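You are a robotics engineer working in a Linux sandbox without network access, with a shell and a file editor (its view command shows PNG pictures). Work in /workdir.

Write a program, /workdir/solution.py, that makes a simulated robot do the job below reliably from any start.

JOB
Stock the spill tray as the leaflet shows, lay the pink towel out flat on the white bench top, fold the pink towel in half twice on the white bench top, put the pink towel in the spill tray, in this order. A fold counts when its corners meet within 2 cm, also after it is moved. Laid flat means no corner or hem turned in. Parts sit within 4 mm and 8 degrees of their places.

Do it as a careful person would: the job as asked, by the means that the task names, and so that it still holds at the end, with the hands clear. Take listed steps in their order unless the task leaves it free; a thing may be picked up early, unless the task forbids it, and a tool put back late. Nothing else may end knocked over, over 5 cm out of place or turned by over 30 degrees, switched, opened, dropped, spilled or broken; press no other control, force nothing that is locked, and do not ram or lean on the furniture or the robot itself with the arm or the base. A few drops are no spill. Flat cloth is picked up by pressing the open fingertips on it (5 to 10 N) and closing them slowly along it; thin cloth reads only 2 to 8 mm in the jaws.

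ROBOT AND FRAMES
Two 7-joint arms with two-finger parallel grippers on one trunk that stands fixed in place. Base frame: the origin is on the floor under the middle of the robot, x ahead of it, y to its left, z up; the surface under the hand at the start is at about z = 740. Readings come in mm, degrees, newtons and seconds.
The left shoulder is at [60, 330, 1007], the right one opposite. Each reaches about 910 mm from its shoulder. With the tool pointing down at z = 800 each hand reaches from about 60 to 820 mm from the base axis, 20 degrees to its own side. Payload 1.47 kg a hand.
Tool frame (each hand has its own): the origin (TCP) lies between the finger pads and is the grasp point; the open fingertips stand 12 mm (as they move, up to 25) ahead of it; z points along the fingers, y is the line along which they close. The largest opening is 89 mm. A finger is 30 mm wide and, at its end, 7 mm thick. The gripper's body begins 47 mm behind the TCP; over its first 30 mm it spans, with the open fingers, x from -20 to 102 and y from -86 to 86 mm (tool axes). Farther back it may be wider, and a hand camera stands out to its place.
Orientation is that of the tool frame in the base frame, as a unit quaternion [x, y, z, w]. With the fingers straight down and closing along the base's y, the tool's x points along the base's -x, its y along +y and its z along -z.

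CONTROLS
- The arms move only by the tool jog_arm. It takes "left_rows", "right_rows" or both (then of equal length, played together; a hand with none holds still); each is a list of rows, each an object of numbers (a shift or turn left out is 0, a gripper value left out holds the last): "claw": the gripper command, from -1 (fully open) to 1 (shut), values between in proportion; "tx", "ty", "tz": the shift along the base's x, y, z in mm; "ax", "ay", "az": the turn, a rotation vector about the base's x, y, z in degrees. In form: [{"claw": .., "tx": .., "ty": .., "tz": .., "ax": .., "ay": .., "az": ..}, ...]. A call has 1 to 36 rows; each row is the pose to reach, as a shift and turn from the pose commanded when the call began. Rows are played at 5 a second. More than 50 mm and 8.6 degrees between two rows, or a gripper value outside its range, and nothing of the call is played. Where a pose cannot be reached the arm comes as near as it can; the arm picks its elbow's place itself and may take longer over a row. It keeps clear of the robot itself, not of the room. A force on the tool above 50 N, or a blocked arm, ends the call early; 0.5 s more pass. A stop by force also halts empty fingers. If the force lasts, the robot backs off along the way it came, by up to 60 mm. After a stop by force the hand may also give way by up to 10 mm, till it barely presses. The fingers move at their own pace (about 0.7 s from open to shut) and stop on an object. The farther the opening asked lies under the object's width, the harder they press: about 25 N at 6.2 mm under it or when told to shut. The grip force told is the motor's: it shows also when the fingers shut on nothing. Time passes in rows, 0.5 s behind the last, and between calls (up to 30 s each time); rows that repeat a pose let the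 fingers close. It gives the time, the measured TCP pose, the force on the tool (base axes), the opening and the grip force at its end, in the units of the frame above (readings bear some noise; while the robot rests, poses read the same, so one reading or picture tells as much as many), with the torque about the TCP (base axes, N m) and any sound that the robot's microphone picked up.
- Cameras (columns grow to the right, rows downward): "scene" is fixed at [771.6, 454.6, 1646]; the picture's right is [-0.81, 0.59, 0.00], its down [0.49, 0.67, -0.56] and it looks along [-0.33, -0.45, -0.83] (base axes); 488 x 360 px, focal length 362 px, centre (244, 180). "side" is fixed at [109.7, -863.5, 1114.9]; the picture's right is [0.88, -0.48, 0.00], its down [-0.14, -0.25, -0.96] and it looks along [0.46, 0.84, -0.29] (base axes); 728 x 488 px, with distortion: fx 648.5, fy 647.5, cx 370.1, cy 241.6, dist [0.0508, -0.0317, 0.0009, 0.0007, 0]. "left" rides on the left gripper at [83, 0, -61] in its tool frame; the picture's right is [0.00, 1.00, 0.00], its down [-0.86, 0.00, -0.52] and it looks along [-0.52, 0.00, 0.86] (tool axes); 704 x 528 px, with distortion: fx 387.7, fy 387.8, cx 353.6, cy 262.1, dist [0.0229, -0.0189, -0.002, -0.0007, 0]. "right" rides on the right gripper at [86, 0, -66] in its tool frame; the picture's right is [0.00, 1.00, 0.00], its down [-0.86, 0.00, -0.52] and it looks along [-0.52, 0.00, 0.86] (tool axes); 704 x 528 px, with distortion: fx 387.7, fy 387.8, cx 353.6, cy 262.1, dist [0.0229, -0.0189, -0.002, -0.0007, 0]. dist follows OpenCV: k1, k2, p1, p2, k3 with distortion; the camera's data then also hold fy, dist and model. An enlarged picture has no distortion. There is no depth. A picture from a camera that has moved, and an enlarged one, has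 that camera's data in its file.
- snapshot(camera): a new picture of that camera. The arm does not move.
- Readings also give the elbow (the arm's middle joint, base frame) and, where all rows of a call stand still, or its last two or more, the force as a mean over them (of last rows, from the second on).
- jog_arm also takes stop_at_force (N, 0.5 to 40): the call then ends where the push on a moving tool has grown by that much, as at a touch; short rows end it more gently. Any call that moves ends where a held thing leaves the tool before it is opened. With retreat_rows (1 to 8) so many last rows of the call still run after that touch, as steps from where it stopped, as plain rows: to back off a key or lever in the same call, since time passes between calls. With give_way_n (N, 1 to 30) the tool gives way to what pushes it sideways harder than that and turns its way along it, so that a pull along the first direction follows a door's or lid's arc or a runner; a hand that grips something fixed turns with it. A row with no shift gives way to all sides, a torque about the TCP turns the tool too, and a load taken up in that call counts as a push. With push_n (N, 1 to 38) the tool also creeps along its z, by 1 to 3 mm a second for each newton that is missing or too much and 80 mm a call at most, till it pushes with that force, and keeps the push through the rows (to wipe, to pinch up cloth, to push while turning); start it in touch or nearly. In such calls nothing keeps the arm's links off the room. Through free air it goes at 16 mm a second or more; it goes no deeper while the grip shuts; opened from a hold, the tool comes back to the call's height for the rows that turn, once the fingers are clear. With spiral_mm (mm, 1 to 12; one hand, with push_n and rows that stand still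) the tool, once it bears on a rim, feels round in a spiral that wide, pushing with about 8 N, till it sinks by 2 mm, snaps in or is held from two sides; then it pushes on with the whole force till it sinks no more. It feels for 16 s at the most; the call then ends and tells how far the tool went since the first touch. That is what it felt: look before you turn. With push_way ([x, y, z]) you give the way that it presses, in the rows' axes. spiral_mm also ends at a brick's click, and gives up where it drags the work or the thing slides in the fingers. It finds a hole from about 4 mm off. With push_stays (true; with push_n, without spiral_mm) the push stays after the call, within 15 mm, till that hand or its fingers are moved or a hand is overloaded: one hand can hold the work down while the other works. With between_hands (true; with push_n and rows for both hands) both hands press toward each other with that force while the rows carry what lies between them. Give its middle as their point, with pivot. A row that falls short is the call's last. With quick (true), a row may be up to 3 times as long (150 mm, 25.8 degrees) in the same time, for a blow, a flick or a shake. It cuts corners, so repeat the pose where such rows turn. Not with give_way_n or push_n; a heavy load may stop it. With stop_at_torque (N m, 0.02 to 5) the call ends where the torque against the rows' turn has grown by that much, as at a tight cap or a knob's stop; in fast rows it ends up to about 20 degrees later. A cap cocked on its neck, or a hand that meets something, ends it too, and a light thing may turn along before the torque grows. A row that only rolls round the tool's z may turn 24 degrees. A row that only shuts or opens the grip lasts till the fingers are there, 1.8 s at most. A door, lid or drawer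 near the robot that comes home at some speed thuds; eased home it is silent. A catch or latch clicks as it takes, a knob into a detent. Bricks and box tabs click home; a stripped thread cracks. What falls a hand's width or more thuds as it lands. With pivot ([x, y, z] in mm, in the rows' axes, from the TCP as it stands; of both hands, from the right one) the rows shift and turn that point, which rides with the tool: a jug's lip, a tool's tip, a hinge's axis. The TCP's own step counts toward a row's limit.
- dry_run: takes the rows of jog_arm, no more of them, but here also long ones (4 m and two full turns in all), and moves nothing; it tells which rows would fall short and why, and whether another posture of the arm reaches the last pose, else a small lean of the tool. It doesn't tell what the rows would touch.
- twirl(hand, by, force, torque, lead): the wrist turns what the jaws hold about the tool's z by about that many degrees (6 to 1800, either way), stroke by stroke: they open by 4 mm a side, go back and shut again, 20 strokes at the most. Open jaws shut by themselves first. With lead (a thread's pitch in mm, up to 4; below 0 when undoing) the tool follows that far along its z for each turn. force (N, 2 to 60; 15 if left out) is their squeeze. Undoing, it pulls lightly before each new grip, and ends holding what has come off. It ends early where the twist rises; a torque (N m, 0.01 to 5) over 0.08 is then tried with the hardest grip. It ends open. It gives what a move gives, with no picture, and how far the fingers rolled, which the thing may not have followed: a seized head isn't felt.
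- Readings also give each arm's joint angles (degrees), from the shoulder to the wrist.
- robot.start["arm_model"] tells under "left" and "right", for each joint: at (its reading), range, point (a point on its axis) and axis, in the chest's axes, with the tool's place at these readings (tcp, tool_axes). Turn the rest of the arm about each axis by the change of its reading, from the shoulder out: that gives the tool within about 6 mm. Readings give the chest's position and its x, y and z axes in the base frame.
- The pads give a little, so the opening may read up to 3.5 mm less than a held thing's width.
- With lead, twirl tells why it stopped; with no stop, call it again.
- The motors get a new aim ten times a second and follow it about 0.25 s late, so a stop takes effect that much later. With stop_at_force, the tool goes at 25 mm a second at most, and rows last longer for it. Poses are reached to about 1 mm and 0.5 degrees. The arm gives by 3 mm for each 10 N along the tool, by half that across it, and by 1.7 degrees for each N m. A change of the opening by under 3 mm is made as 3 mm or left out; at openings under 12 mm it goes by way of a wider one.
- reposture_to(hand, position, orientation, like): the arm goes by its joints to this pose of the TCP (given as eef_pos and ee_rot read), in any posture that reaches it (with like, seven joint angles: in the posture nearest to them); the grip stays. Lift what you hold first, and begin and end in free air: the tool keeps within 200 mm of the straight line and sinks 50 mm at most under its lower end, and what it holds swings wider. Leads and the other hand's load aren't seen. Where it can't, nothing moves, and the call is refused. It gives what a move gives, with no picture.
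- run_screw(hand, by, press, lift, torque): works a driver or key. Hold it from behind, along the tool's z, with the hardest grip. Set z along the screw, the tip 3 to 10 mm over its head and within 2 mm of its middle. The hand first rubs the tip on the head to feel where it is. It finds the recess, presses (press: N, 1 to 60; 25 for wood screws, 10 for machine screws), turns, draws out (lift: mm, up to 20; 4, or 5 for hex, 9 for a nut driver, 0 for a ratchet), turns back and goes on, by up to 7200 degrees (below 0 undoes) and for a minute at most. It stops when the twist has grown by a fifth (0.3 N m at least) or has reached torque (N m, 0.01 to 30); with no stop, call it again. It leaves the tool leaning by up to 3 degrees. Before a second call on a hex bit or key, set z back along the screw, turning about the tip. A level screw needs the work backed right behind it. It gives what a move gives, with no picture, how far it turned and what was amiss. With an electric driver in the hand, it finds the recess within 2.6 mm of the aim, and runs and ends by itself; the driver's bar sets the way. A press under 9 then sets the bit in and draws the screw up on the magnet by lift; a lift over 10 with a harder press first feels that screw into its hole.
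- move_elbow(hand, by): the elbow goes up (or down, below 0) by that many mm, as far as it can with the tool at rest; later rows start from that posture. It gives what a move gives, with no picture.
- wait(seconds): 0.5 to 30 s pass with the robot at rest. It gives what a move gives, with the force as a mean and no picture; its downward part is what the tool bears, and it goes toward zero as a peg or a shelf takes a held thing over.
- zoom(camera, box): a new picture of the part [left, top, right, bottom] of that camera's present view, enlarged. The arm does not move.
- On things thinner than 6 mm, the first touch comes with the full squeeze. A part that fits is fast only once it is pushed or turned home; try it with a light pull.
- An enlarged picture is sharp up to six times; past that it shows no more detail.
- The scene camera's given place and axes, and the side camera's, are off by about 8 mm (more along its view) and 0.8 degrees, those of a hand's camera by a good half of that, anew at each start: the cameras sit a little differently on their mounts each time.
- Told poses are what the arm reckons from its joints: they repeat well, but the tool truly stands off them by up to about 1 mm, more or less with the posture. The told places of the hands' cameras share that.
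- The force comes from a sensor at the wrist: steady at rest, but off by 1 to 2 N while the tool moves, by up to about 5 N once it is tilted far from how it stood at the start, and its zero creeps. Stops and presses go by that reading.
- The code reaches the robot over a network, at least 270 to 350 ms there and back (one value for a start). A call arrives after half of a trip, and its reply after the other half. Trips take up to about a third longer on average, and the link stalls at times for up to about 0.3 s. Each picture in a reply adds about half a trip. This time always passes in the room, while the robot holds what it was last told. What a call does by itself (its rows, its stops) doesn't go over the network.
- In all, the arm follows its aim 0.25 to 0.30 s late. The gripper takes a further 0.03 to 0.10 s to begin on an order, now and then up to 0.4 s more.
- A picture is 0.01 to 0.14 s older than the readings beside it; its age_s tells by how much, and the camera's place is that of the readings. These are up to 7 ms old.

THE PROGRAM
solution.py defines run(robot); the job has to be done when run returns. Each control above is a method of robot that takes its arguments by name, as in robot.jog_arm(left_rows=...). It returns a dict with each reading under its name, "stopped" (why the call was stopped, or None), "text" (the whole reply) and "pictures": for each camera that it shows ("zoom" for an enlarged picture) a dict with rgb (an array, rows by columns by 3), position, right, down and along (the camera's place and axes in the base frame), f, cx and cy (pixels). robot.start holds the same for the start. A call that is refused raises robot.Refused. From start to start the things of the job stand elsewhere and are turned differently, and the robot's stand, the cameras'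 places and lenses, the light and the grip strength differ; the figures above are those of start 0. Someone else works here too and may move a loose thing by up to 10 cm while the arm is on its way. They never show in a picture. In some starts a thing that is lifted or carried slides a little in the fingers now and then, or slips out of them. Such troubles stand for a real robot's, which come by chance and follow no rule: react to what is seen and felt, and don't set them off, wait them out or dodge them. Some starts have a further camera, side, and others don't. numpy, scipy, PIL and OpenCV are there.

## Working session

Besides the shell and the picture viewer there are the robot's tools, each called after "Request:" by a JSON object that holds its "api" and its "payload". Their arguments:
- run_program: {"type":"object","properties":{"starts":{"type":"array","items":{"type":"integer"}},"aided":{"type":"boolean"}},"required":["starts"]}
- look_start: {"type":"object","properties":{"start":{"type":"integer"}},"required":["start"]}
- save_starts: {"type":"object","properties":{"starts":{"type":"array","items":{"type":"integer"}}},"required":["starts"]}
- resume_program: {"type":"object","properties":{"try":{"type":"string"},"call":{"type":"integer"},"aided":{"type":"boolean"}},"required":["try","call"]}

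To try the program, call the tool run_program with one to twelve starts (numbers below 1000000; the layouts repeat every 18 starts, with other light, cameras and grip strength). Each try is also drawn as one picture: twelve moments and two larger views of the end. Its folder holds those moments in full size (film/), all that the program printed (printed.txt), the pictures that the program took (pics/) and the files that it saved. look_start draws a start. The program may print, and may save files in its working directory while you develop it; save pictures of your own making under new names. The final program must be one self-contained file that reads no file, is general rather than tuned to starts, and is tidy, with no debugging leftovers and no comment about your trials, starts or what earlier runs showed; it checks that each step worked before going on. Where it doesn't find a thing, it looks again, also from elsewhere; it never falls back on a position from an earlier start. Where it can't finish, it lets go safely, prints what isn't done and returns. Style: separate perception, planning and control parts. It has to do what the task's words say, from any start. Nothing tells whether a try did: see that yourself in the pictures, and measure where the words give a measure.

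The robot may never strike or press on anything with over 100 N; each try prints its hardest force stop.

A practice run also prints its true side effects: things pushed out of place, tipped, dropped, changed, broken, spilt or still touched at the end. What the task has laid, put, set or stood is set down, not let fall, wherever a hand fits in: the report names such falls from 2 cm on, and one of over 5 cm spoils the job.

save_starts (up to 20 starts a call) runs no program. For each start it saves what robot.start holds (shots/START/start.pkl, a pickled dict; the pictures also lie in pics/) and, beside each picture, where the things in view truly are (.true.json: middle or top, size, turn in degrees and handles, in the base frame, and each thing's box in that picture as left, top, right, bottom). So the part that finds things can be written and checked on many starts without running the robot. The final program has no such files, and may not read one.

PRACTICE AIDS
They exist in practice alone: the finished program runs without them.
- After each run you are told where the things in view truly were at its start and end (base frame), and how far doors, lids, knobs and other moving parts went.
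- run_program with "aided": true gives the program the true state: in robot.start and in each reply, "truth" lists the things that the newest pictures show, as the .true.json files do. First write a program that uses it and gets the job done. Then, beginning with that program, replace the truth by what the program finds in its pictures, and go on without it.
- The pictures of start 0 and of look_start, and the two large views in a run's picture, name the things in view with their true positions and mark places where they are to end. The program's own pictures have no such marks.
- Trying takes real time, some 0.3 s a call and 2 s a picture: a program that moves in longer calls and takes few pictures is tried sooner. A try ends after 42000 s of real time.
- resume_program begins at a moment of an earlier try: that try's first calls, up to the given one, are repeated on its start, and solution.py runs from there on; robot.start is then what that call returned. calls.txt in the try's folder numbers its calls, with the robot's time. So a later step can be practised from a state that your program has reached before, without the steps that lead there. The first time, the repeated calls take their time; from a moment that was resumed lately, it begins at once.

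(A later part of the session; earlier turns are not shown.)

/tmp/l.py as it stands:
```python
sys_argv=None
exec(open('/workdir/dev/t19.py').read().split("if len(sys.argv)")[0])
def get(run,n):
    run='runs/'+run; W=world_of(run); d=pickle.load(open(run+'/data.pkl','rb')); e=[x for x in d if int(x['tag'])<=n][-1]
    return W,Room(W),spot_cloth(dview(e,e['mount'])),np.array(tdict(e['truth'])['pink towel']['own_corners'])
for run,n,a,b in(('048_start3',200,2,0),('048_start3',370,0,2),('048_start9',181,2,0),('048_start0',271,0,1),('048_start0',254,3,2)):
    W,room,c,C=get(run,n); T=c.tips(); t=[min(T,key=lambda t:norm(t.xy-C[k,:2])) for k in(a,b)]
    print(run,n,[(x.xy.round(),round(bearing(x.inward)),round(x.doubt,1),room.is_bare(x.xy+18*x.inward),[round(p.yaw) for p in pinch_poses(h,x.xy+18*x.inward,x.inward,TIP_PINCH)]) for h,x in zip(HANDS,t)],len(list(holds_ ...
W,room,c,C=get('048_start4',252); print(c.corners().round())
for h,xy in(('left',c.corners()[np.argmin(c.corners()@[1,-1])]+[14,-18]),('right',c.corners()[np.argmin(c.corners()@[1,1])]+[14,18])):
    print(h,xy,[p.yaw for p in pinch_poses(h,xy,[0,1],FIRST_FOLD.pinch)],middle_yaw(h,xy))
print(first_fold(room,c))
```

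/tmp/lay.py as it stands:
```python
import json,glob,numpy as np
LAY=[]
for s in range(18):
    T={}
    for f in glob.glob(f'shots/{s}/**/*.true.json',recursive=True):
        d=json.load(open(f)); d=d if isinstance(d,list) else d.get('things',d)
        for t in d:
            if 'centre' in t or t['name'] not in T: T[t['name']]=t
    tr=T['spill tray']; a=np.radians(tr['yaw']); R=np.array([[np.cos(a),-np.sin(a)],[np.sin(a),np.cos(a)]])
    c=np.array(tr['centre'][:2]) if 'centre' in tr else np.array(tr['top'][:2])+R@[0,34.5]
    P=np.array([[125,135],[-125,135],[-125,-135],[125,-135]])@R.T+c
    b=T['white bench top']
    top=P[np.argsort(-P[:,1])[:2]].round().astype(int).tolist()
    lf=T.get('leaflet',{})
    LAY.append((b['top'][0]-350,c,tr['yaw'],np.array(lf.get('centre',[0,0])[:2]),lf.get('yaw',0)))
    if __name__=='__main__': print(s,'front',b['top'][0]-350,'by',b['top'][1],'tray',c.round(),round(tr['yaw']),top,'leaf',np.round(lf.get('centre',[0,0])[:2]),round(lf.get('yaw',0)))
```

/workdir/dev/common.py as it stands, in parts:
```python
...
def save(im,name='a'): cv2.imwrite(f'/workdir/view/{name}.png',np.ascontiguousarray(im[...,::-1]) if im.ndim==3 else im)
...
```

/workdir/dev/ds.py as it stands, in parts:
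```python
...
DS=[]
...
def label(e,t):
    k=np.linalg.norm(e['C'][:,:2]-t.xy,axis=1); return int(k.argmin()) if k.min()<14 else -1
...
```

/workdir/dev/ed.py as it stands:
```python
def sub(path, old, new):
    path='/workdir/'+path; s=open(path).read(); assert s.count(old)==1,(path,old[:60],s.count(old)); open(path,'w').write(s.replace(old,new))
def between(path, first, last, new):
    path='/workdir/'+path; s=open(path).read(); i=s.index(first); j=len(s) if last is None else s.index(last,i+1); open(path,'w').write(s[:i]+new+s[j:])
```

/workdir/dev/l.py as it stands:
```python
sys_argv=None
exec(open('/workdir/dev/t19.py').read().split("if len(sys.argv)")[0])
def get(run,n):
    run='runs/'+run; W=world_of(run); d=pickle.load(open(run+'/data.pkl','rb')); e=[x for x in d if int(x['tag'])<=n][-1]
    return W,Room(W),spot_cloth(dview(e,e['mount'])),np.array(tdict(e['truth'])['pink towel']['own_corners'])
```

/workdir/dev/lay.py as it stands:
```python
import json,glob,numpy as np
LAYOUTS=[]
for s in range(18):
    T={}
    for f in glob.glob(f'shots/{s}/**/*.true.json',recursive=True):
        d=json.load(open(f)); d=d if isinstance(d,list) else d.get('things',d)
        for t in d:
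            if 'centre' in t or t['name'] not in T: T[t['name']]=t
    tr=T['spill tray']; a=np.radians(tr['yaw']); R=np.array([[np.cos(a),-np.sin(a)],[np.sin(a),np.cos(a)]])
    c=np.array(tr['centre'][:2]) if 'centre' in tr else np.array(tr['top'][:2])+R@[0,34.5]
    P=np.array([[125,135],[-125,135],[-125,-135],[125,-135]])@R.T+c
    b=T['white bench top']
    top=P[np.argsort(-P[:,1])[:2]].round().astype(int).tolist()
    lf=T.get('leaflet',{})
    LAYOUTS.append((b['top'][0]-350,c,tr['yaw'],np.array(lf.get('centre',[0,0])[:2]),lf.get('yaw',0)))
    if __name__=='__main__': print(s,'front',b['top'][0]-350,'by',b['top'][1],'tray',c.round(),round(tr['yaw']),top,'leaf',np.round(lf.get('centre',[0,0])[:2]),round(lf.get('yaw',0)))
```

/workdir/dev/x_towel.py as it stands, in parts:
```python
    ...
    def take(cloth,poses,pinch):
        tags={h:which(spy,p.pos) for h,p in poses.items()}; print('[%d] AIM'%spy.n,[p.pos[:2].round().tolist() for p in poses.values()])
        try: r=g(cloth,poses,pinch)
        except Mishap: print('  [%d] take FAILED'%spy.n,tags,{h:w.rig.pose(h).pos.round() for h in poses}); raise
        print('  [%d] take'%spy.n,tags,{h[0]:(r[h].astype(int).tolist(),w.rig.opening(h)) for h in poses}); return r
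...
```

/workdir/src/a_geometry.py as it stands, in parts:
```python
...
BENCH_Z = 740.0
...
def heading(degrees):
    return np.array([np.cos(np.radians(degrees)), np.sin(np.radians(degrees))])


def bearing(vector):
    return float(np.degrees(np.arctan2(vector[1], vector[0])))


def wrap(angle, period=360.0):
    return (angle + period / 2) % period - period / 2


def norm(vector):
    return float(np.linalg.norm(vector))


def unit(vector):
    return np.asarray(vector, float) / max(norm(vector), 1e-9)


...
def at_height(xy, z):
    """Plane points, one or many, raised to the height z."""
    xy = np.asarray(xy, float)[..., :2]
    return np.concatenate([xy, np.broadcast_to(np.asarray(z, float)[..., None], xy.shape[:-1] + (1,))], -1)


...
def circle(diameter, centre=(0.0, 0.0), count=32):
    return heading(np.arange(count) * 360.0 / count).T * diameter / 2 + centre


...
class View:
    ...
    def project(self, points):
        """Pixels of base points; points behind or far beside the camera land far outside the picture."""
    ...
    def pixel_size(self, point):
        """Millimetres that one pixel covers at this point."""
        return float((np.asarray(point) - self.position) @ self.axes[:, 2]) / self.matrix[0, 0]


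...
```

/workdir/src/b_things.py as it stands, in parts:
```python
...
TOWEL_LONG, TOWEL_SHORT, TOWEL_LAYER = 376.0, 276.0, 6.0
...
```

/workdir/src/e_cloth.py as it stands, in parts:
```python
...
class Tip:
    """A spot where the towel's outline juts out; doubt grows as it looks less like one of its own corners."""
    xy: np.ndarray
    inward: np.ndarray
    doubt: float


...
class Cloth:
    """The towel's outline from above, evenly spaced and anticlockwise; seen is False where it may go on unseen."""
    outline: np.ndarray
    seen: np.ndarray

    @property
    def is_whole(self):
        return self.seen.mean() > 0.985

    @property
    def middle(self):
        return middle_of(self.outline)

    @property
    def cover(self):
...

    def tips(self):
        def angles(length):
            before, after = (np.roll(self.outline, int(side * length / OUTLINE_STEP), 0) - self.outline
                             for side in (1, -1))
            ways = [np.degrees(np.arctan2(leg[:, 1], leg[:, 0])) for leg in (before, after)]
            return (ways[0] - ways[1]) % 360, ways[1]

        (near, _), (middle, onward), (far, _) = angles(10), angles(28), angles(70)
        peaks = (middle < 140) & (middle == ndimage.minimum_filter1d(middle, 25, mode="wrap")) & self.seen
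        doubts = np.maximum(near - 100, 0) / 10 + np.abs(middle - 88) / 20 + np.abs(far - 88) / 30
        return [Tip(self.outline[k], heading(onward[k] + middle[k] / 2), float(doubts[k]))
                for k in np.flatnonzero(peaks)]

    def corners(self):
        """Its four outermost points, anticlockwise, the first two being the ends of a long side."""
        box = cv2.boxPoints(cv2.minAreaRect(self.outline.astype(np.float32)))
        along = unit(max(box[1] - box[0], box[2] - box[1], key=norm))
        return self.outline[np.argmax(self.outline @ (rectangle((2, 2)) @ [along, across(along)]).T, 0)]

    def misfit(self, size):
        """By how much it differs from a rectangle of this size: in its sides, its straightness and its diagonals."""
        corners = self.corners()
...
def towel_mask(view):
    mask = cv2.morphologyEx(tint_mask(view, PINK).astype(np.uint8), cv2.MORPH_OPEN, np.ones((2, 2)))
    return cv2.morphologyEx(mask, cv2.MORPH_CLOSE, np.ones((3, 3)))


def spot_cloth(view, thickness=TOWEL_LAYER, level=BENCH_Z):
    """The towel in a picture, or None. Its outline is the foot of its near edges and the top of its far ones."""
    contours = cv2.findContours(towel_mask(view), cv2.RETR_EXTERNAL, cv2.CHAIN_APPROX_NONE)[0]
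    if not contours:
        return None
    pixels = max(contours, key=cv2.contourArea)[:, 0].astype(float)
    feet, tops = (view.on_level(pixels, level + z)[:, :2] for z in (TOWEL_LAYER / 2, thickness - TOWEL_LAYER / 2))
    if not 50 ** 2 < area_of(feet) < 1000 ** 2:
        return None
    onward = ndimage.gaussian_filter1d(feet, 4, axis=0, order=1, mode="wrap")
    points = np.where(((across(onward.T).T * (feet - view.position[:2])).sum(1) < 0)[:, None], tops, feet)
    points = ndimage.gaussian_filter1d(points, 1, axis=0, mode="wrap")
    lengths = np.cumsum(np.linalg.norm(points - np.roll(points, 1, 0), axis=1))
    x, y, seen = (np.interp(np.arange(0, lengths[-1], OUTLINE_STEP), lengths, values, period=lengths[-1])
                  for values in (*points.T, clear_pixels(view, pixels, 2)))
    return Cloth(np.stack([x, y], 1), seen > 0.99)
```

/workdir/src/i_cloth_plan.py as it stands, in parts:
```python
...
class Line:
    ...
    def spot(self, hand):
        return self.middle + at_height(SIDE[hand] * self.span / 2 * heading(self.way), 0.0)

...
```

View /workdir/view/a.png

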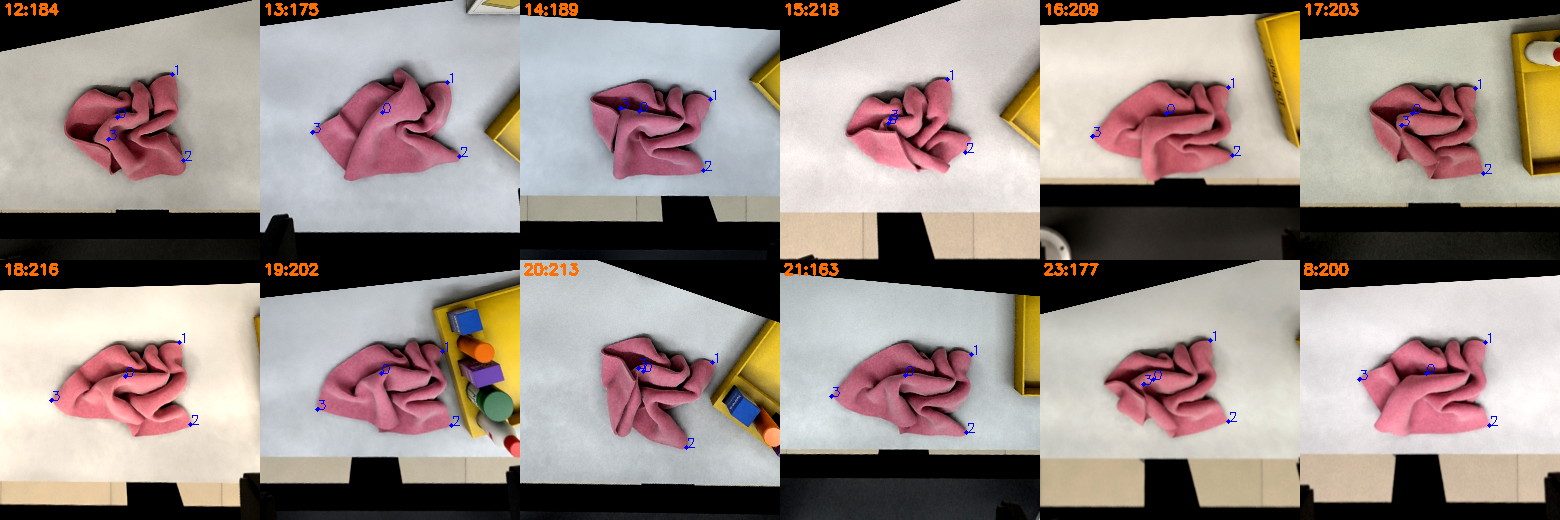

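```bash
cd /workdir && cp -r src /tmp/src_070 && cat > /tmp/e.py <<'E'
exec(open('/workdir/dev/ed.py').read())
p='src/e_cloth.py'
sub(p,'''"""A spot where the towel's outline juts out; doubt grows as it looks less like one of its own corners."""''',
'''"""A spot where the towel's outline juts out. doubt is the log of the odds against its being a bare corner."""''')
sub(p,'''    seen: np.ndarray

''','''    seen: np.ndarray
    view: View

''')
between(p,'    def tips(self):','    def corners(self):','''    def tips(self):
        before, after = (np.degrees(np.arctan2(*(np.roll(self.outline, steps, 0) - self.outline).T[::-1]))
                         for steps in (14, -14))
        angles = (before - after) % 360
        peaks = (angles < 140) & (angles == ndimage.minimum_filter1d(angles, 25, mode="wrap")) & self.seen
        return [Tip(self.outline[k], heading(after[k] + angles[k] / 2), self.doubt_at(k)) for k in np.flatnonzero(peaks)]

    def doubt_at(self, index):
        """A corner is square and sharp, and the cloth about it is smooth; a fold's end is blunt, round or creased."""
        legs = [np.take(self.outline, index + side * np.arange(3, 14), 0, mode="wrap") - self.outline[index]
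                for side in (-1, 1)]
        (first, first_foot), (second, second_foot) = (np.polyfit(np.arange(len(leg)), leg, 1) for leg in legs)
        angle = (bearing(first) - bearing(second)) % 360
        if not 65 < angle < 150:
            return -0.3 if angle < 90 else 8.0
        meeting = first_foot + first * np.linalg.solve(np.array([first, -second]).T, second_foot - first_foot)[0]
        roundness = np.linalg.norm(self.outline - self.outline[index] - meeting, axis=1).min() * np.tan(np.radians(angle / 2))
        return float(1.0 + 0.084 * max(angle - 90, 0) + 1.05 * min(roundness, 12)
                     + 1.4 * np.log(creasing(self.view, self.outline[index])))

''')
sub(p,'''def spot_cloth(view,''','''def creasing(view, xy, radius=22.0):
    """How steeply the towel's shade changes about this spot."""
    if not hasattr(view, "creases"):
        shade = np.log(cv2.GaussianBlur(view.rgb.sum(2, dtype=np.float32), (0, 0), 1.0) + 10)
        rows, columns = np.nonzero(cv2.erode(towel_mask(view), np.ones((7, 7))))
        view.creases = np.stack([columns, rows], 1), np.hypot(*np.gradient(shade))[rows, columns]
    pixels, slopes = view.creases
    point = at_height(xy, BENCH_Z + TOWEL_LAYER)
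    near = np.linalg.norm(pixels - view.project(point), axis=1) < radius / view.pixel_size(point)
    return max(np.percentile(slopes[near], 95), 0.004) if near.sum() > 10 else 0.06


def spot_cloth(view,''')
sub(p,'seen > 0.99)','seen > 0.99, view)')
E
python /tmp/e.py && cat dev/t19.py | head -30 && cat > /tmp/t.py <<'E'
exec(open('/workdir/dev/ds.py').read())
R=[]
for e in DS:
    for t in e['cloth'].tips():
        k=np.sort(np.linalg.norm(e['C'][:,:2]-t.xy,axis=1))
        R.append((t.doubt,k[0]<14,creasing(e['view'],t.xy),k[0]))
R=np.array(R)
for lo in range(-7,9):
    s=(R[:,0]>=lo)&(R[:,0]<lo+1); print(lo,s.sum(),R[s,1].mean().round(2) if s.any() else '', np.median(R[s,2]).round(3) if s.any() else '')
E
python /tmp/t.py
```

```text
"""offline: the spreading decision at each recorded observation"""
exec(open('/workdir/dev/t15.py').read().split("if __name__=='__main__':\n  for run")[0])
def decide(W,e):
    v=dview(e,e['mount']); c=spot_cloth(v); C=np.array(tdict(e['truth'])['pink towel']['own_corners']); room=Room(W); t0=time.time()
    wh=lambda p:'%d@%d'%(np.linalg.norm(C[:,:2]-p[:2],axis=1).argmin(),np.linalg.norm(C[:,:2]-p[:2],axis=1).min())
    pairs=ranked_pairs(c,[]); out=['%.2f'%c.cover,' '.join('%s:%.1f'%(wh(t.xy),t.doubt) for t in ranked_tips(c,[])[:3])]
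    if pairs:
        h=choose_hold(room,c,[]); out+=['| %.1f'%pairs[0].doubt,[wh(t.xy) for t in pairs[0].tips],'hold',h and ([wh(p.pos) for p in h.pinches.values()],h.side,round(h.line.way),round(h.line.span))]
    return out+['%.1fs'%(time.time()-t0)]
if len(sys.argv)>1:
  for run in sys.argv[1:]:
    run='runs/'+run; W=world_of(run); d=pickle.load(open(run+'/data.pkl','rb'))
    for n in re.findall(r'\[(\d+) t\d+\] observe f0',open(run+'/log.txt').read())[:22]: print(n,*decide(W,[x for x in d if int(x['tag'])<=int(n)][-1]))
else:
  for run in sorted(glob.glob('runs/027_start*'))+['runs/026_start%d'%k for k in (1,3,4,6,12)]:
    print(run[-7:],*decide(world_of(run),pickle.load(open(run+'/data.pkl','rb'))[-2]))
-7 0  
-6 0  
-5 3 1.0 0.012
-4 58 1.0 0.013
-3 135 0.98 0.015
-2 72 0.81 0.017
-1 133 0.56 0.036
0 48 0.31 0.038
1 51 0.18 0.042
2 45 0.04 0.062
3 42 0.0 0.056
4 42 0.07 0.059
5 20 0.0 0.127
6 14 0.0 0.149
7 9 0.0 0.101
8 0  
```

```bash
cd /workdir && cat > /tmp/t.py <<'E'
exec(open('/workdir/dev/ds.py').read())
R=[]
for e in DS:
    c=e['cloth']; T=[t for t in c.tips() if t.doubt<2]
    for a,b in itertools.combinations(T,2):
        la,lb=label(e,a),label(e,b); kind=3 if min(la,lb)<0 or la==lb else 2 if (la-lb)%2==0 else 0 if {la,lb} in ({0,1},{2,3}) else 1
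        ia,ib=[int(np.linalg.norm(c.outline-t.xy,axis=1).argmin()) for t in (a,b)]; n=len(c.outline)
        arc=2*min((ia-ib)%n,(ib-ia)%n); u=unit(b.xy-a.xy)
        aa,ab=wrap(bearing(a.inward)-bearing(u)),-wrap(bearing(b.inward)-bearing(-u))
        R.append((kind,norm(a.xy-b.xy),arc,c.cover,a.doubt,b.doubt,aa*np.sign(aa+ab),ab*np.sign(aa+ab)))
R=np.array(R); np.save('/tmp/R.npy',R)
import matplotlib; matplotlib.use('Agg'); import matplotlib.pyplot as plt
fig,ax=plt.subplots(1,3,figsize=(16,5.5))
for k,col in ((3,'0.6'),(0,'g'),(1,'b'),(2,'r')):
    s=R[R[:,0]==k]; ax[0].plot(s[:,1],s[:,3],'.',c=col); ax[1].plot(s[:,1],s[:,2],'.',c=col); ax[2].plot(s[:,1],(s[:,6]+s[:,7])/2,'.',c=col)
plt.tight_layout(); plt.savefig('view/a.png',dpi=90)
E
python /tmp/t.py
```

```text
Traceback (most recent call last):
  File "/tmp/t.py", line 12, in <module>
    import matplotlib; matplotlib.use('Agg'); import matplotlib.pyplot as plt
    ^^^^^^^^^^^^^^^^^
ModuleNotFoundError: No module named 'matplotlib'
```

```bash
cd /workdir && cat > /tmp/t.py <<'E'
import numpy as np,cv2
R=np.load('/tmp/R.npy'); ims=[]
for f in (lambda s:s[3]*450,lambda s:s[2]*0.65,lambda s:(s[6]+s[7])/2*4):
    im=np.full((480,500,3),255,np.uint8)
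    for g in range(0,500,100): cv2.line(im,(g,0),(g,480),(220,)*3); cv2.line(im,(0,479-g),(500,479-g),(220,)*3)
    for k,col in ((3,(150,150,150)),(0,(0,170,0)),(1,(255,0,0)),(2,(0,0,255))):
        for s in R[R[:,0]==k]: cv2.circle(im,(int(s[1]),479-int(f(s))),2,col,-1)
    ims.append(im)
cv2.imwrite('/workdir/view/a.png',np.hstack(ims))
E
python /tmp/t.py
```

```text
(no output)
```

View /workdir/view/a.png

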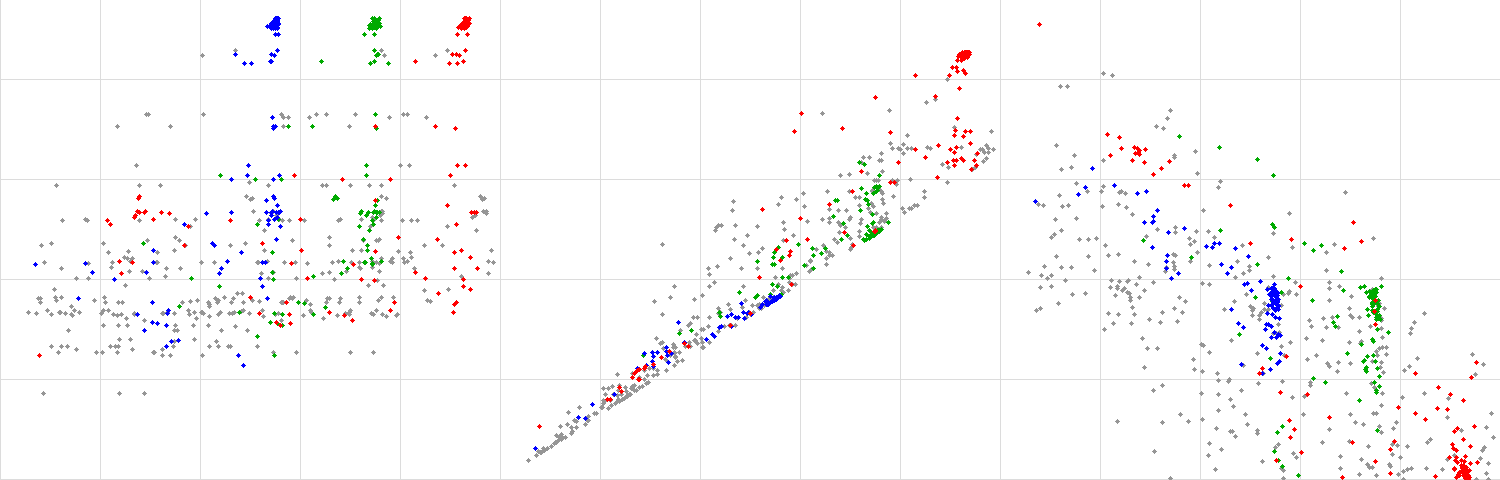

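```bash
cd /workdir && grep -n "LOOK_BACK" src/*.py | head -20 && grep -n "def drawn_in" -A14 src/h_plan.py && grep -n "def fingertip_lead" -A6 src/*.py && grep -n "def viewing" -A25 src/h_plan.py && cat dev/feas.py dev/x_carry.py
```

```text
src/h_plan.py:176:LOOK_BACK = 115.0
src/h_plan.py:245:        if not all(can_take(hand, p) for p in (pose, pose.shifted(60 * UP), grasp.backed_off(LOOK_BACK))):
src/h_plan.py:247:        swept = np.array([grasp.backed_off(d).to_base(hand_points(grasp.opening)) for d in (0, 30, 70, LOOK_BACK)])
src/i_cloth_plan.py:66:                and self.fits({hand: [pose.shifted(LOOK_BACK * UP)] for hand, pose in poses.items()}, FULL_OPENING))
src/q_stock.py:80:        self.worker.go(hand, grasp.backed_off(LOOK_BACK), FULL_OPENING)
src/q_stock.py:89:        self.rig.move(hand, grasp.backed_off(LOOK_BACK), grasp.backed_off(item.height - item.grip_height + 36.0))
src/q_stock.py:99:        self.rig.move(hand, grasp.backed_off(LOOK_BACK))
src/q_stock.py:136:            self.rig.move(hand, grasp.backed_off(LOOK_BACK))
src/q_stock.py:169:        self.rig.move("right", self.rig.pose("right").at_z(TRAY_FLOOR + item.grip_height + LOOK_BACK + 15))
src/r_towel.py:63:        if self.rig.follow({hand: [pose.shifted(LOOK_BACK * UP)] for hand, pose in poses.items()},
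148:def drawn_in(hand, pose):
149-    """The pose, moved level toward the shoulder until the arm reaches it."""
150-    way = unit((SHOULDER[hand] - pose.pos)[:2])
151-    for shift in np.arange(0.0, 400.0, 5.0):
152-        if in_reach(hand, pose.shifted(shift * way)):
153-            return pose.shifted(shift * way)
154-    return pose
155-
156-
157-def viewing(hand, point, height, yaw, aside=0.0, slant=17.0):
158-    """A pose whose camera is that high over the point and has it in the clear part of its picture."""
159-    forward = heading(yaw)
160-    eye = np.asarray(point)[:2] - height * np.tan(np.radians(slant)) * forward + aside * across(forward)
161-    pos = at_height(eye + CAMERA_IN_TOOL[0] * forward, point[2] + height + CAMERA_IN_TOOL[2])
162-    return drawn_in(hand, Pose(pos, wound(hand, pos, yaw)))
src/b_things.py:128:def fingertip_lead(opening):
src/b_things.py-129-    """How far the fingertips stand ahead of the TCP; they advance as the fingers close."""
src/b_things.py-130-    return float(np.interp(opening, [0, 20, 40, 60, 75, 89], [25, 24.7, 23, 19.8, 16.3, 12]))
src/b_things.py-131-
src/b_things.py-132-
src/b_things.py-133-def finger_solids(opening):
src/b_things.py-134-    """The pads and knuckles of both fingers, as convex solids in the tool frame."""
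157:def viewing(hand, point, height, yaw, aside=0.0, slant=17.0):
158-    """A pose whose camera is that high over the point and has it in the clear part of its picture."""
159-    forward = heading(yaw)
160-    eye = np.asarray(point)[:2] - height * np.tan(np.radians(slant)) * forward + aside * across(forward)
161-    pos = at_height(eye + CAMERA_IN_TOOL[0] * forward, point[2] + height + CAMERA_IN_TOOL[2])
162-    return drawn_in(hand, Pose(pos, wound(hand, pos, yaw)))
163-
164-
165-def aiming(hand, pos, point, twist=0.0, slant=17.0):
166-    """A pose at pos that leans toward a far point, to have it in the clear part of its picture."""
167-    way = np.asarray(point) - pos
168-    lean = max(np.degrees(np.arctan2(norm(way[:2]) + 60.0, 60.0 - way[2])) - slant, 0.0)
169-    return drawn_in(hand, Pose(np.array(pos, float), wound(hand, pos, bearing(way) + twist), lean * unit(way[:2])))
170-
171-
172-# ======================================================================================
173-# Planning: moving the items
174-# ======================================================================================
175-
176-LOOK_BACK = 115.0
177-LEANS = (0, 10, -10, 18, -18, 26, -26, 34, 42)
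178-
179-
180-@dataclass(frozen=True)
181-class Grasp:
182-    """A hand's pose on an item; held is the item's pose in the tool frame."""
import os,sys; os.chdir('/workdir')
exec(open('solution.py').read().split('import pickle')[0])
__name__='x'; exec(open('dev/lay.py').read())
def synth(c,size,ang):
    R=rectangle(size)@turn2(ang).T+c; pts=np.vstack([np.linspace(R[i],R[(i+1)%4],int(norm(R[i]-R[(i+1)%4])/2),endpoint=False) for i in range(4)])
    return Cloth(pts,np.ones(len(pts),bool))
def world(s):
    fr,c,yaw,lc,ly=LAYOUTS[s]
    if not lc.any(): lc,ly=np.array([fr+520,c[1]+60]),-92
    return World(Place(c,yaw),Place(lc,ly),fr-10,None,{},list(KIT))
for s in range(18):
    W=world(s); room=Room(W); spot=room.folding_spot; out=[]
    for dx,dy,a in ((0,0,0),(10,-12,5),(10,12,-5),(-10,-12,-5),(-10,12,5)):
        cl=synth(spot+[-81+dx,dy],(138,376),a); p=second_fold(room,cl)
        pk=synth(spot+[-81+dx,dy+94-DRAWN_NEARER],(142,192),a)
        out.append(('F' if p else '-')+('T' if into_tray(room,pk,np.array([0,-1.])) else '-'))
    flat=synth(np.array([W.front_x+165,room.hanging_spot[1]+167]),(276,376),0)
    print(s,W.front_x,spot.round(),out,first_fold(room,flat) is not None)
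def watch(spy,w,f,on=True):
    rig=w.rig; H=f.hands; G=f.finish.__func__.__globals__
    trace(spy,H,'follow_end',lambda r,*a:(r,corners(spy).round().tolist()))
    l0=H.let_go
    def let_go(sp,*a):
        p=np.mean([s.pos for s in sp.values()],0)-at_height(50*list(sp.values())[0].way,-30)
        if on and f.folds: rig.look('right'); print('   held',corners(spy).round().tolist(),[s.pos.round().tolist() for s in sp.values()])
        l0(sp,*a)
        if on and f.folds: snap(rig,p,130)
    H.let_go=let_go
    c0=H.carry
    def carry(*a):
        try: c0(*a)
        except Mishap: print([l for l in rig.reading['text'].splitlines() if 'reach' in l or 'joint ang' in l or 'ft_force' in l]); raise
    H.carry=carry
def steps(f,n,folds=0,faces=None):
    f.folds=folds; f.fold_faces=None if faces is None else np.array(faces,float)
    for _ in range(n):
        cloth=f.hands.observe(f.folds); print('   has_folds',f.folds,cloth.has_folds(f.folds))
        if not {0:f.fold_once,1:f.fold_again,2:f.put_in_tray}[f.folds](Room(f.world),cloth): print('NO PLAN'); return
    f.hands.observe(f.folds)
def pinches(spy,w,f,variants):
    rig=w.rig; H=f.hands; G=f.finish.__func__.__globals__
    for take,push in variants:
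        room=Room(w.world); room.fits=lambda *a,**k:True
        cloth=H.observe(1); starts,goals=second_fold(room,cloth)
        P={h:s.pose(*take) for h,s in starts.items()}
        H.approach(P); op=take[3]
        rig.follow({h:[p.shifted(20*UP),p] for h,p in P.items()},100,openings=dict.fromkeys(P,op))
        rig.press(P,[op]*6+list(np.arange(op-4,11.9,-4))+[0.]*4,push); rig.grip(dict.fromkeys(P,0.))
        print('VAR',take,push,[(rig.opening(h),(rig.pose(h).pos-P[h].pos).round(1)) for h in P])
        rig.follow({h:[rig.pose(h).shifted(45*UP)] for h in P},60)
        rig.look('right'); rig.look('left'); print('   ',[rig.opening(h) for h in P],corners(spy).round().tolist(),rig.pose('right').pos)
        rig.follow({h:[rig.pose(h).shifted([0,-4,-38])] for h in P},60); H.release(P,50)
def hang(spy,rig):
    c=corners(spy)[ORDER]; p=rig.pose('right'); tip=p.to_base([0,0,25.])
    d=np.linalg.norm(c-tip,axis=1); return 'HANG dist %s drop %s'%((d[1:]-d[0]).round(),(c[0,2]-c[1:,2]).round())
def bench_moves(spy,w,f,n,prep=lambda k:None):
    """pick the folded towel up and lay it on the same spot"""
    rig=w.rig; H=f.hands; G=f.finish.__func__.__globals__
    for k in range(n):
        prep(k); cloth=H.observe(2); start=into_tray(Room(w.world),cloth,f.fold_faces)[0]
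        start=H.scoop(cloth,start); rig.look('right'); print('   clamped',rel(spy,-f.fold_faces),corners(spy)[ORDER[0]])
        H.carry({'right':[leaning_out('right',p) for p in start.poses(G['LIFT'])]},100)
        snap(rig,rig.pose('right').pos-100*UP,130); print('  ',hang(spy,rig))
        H.carry({'right':[leaning_out('right',p) for p in start.poses(((-230,215,0,10),(-230,172,0,10),(-160,160,0,10),(-105,135,3,10))+G['LAY'][4:])]},70)
        H.let_go({'right':start})
def folds(f):
    f.folds=0
    for step in (f.fold_once,f.fold_again): step(Room(f.world),f.hands.observe(f.folds))
```

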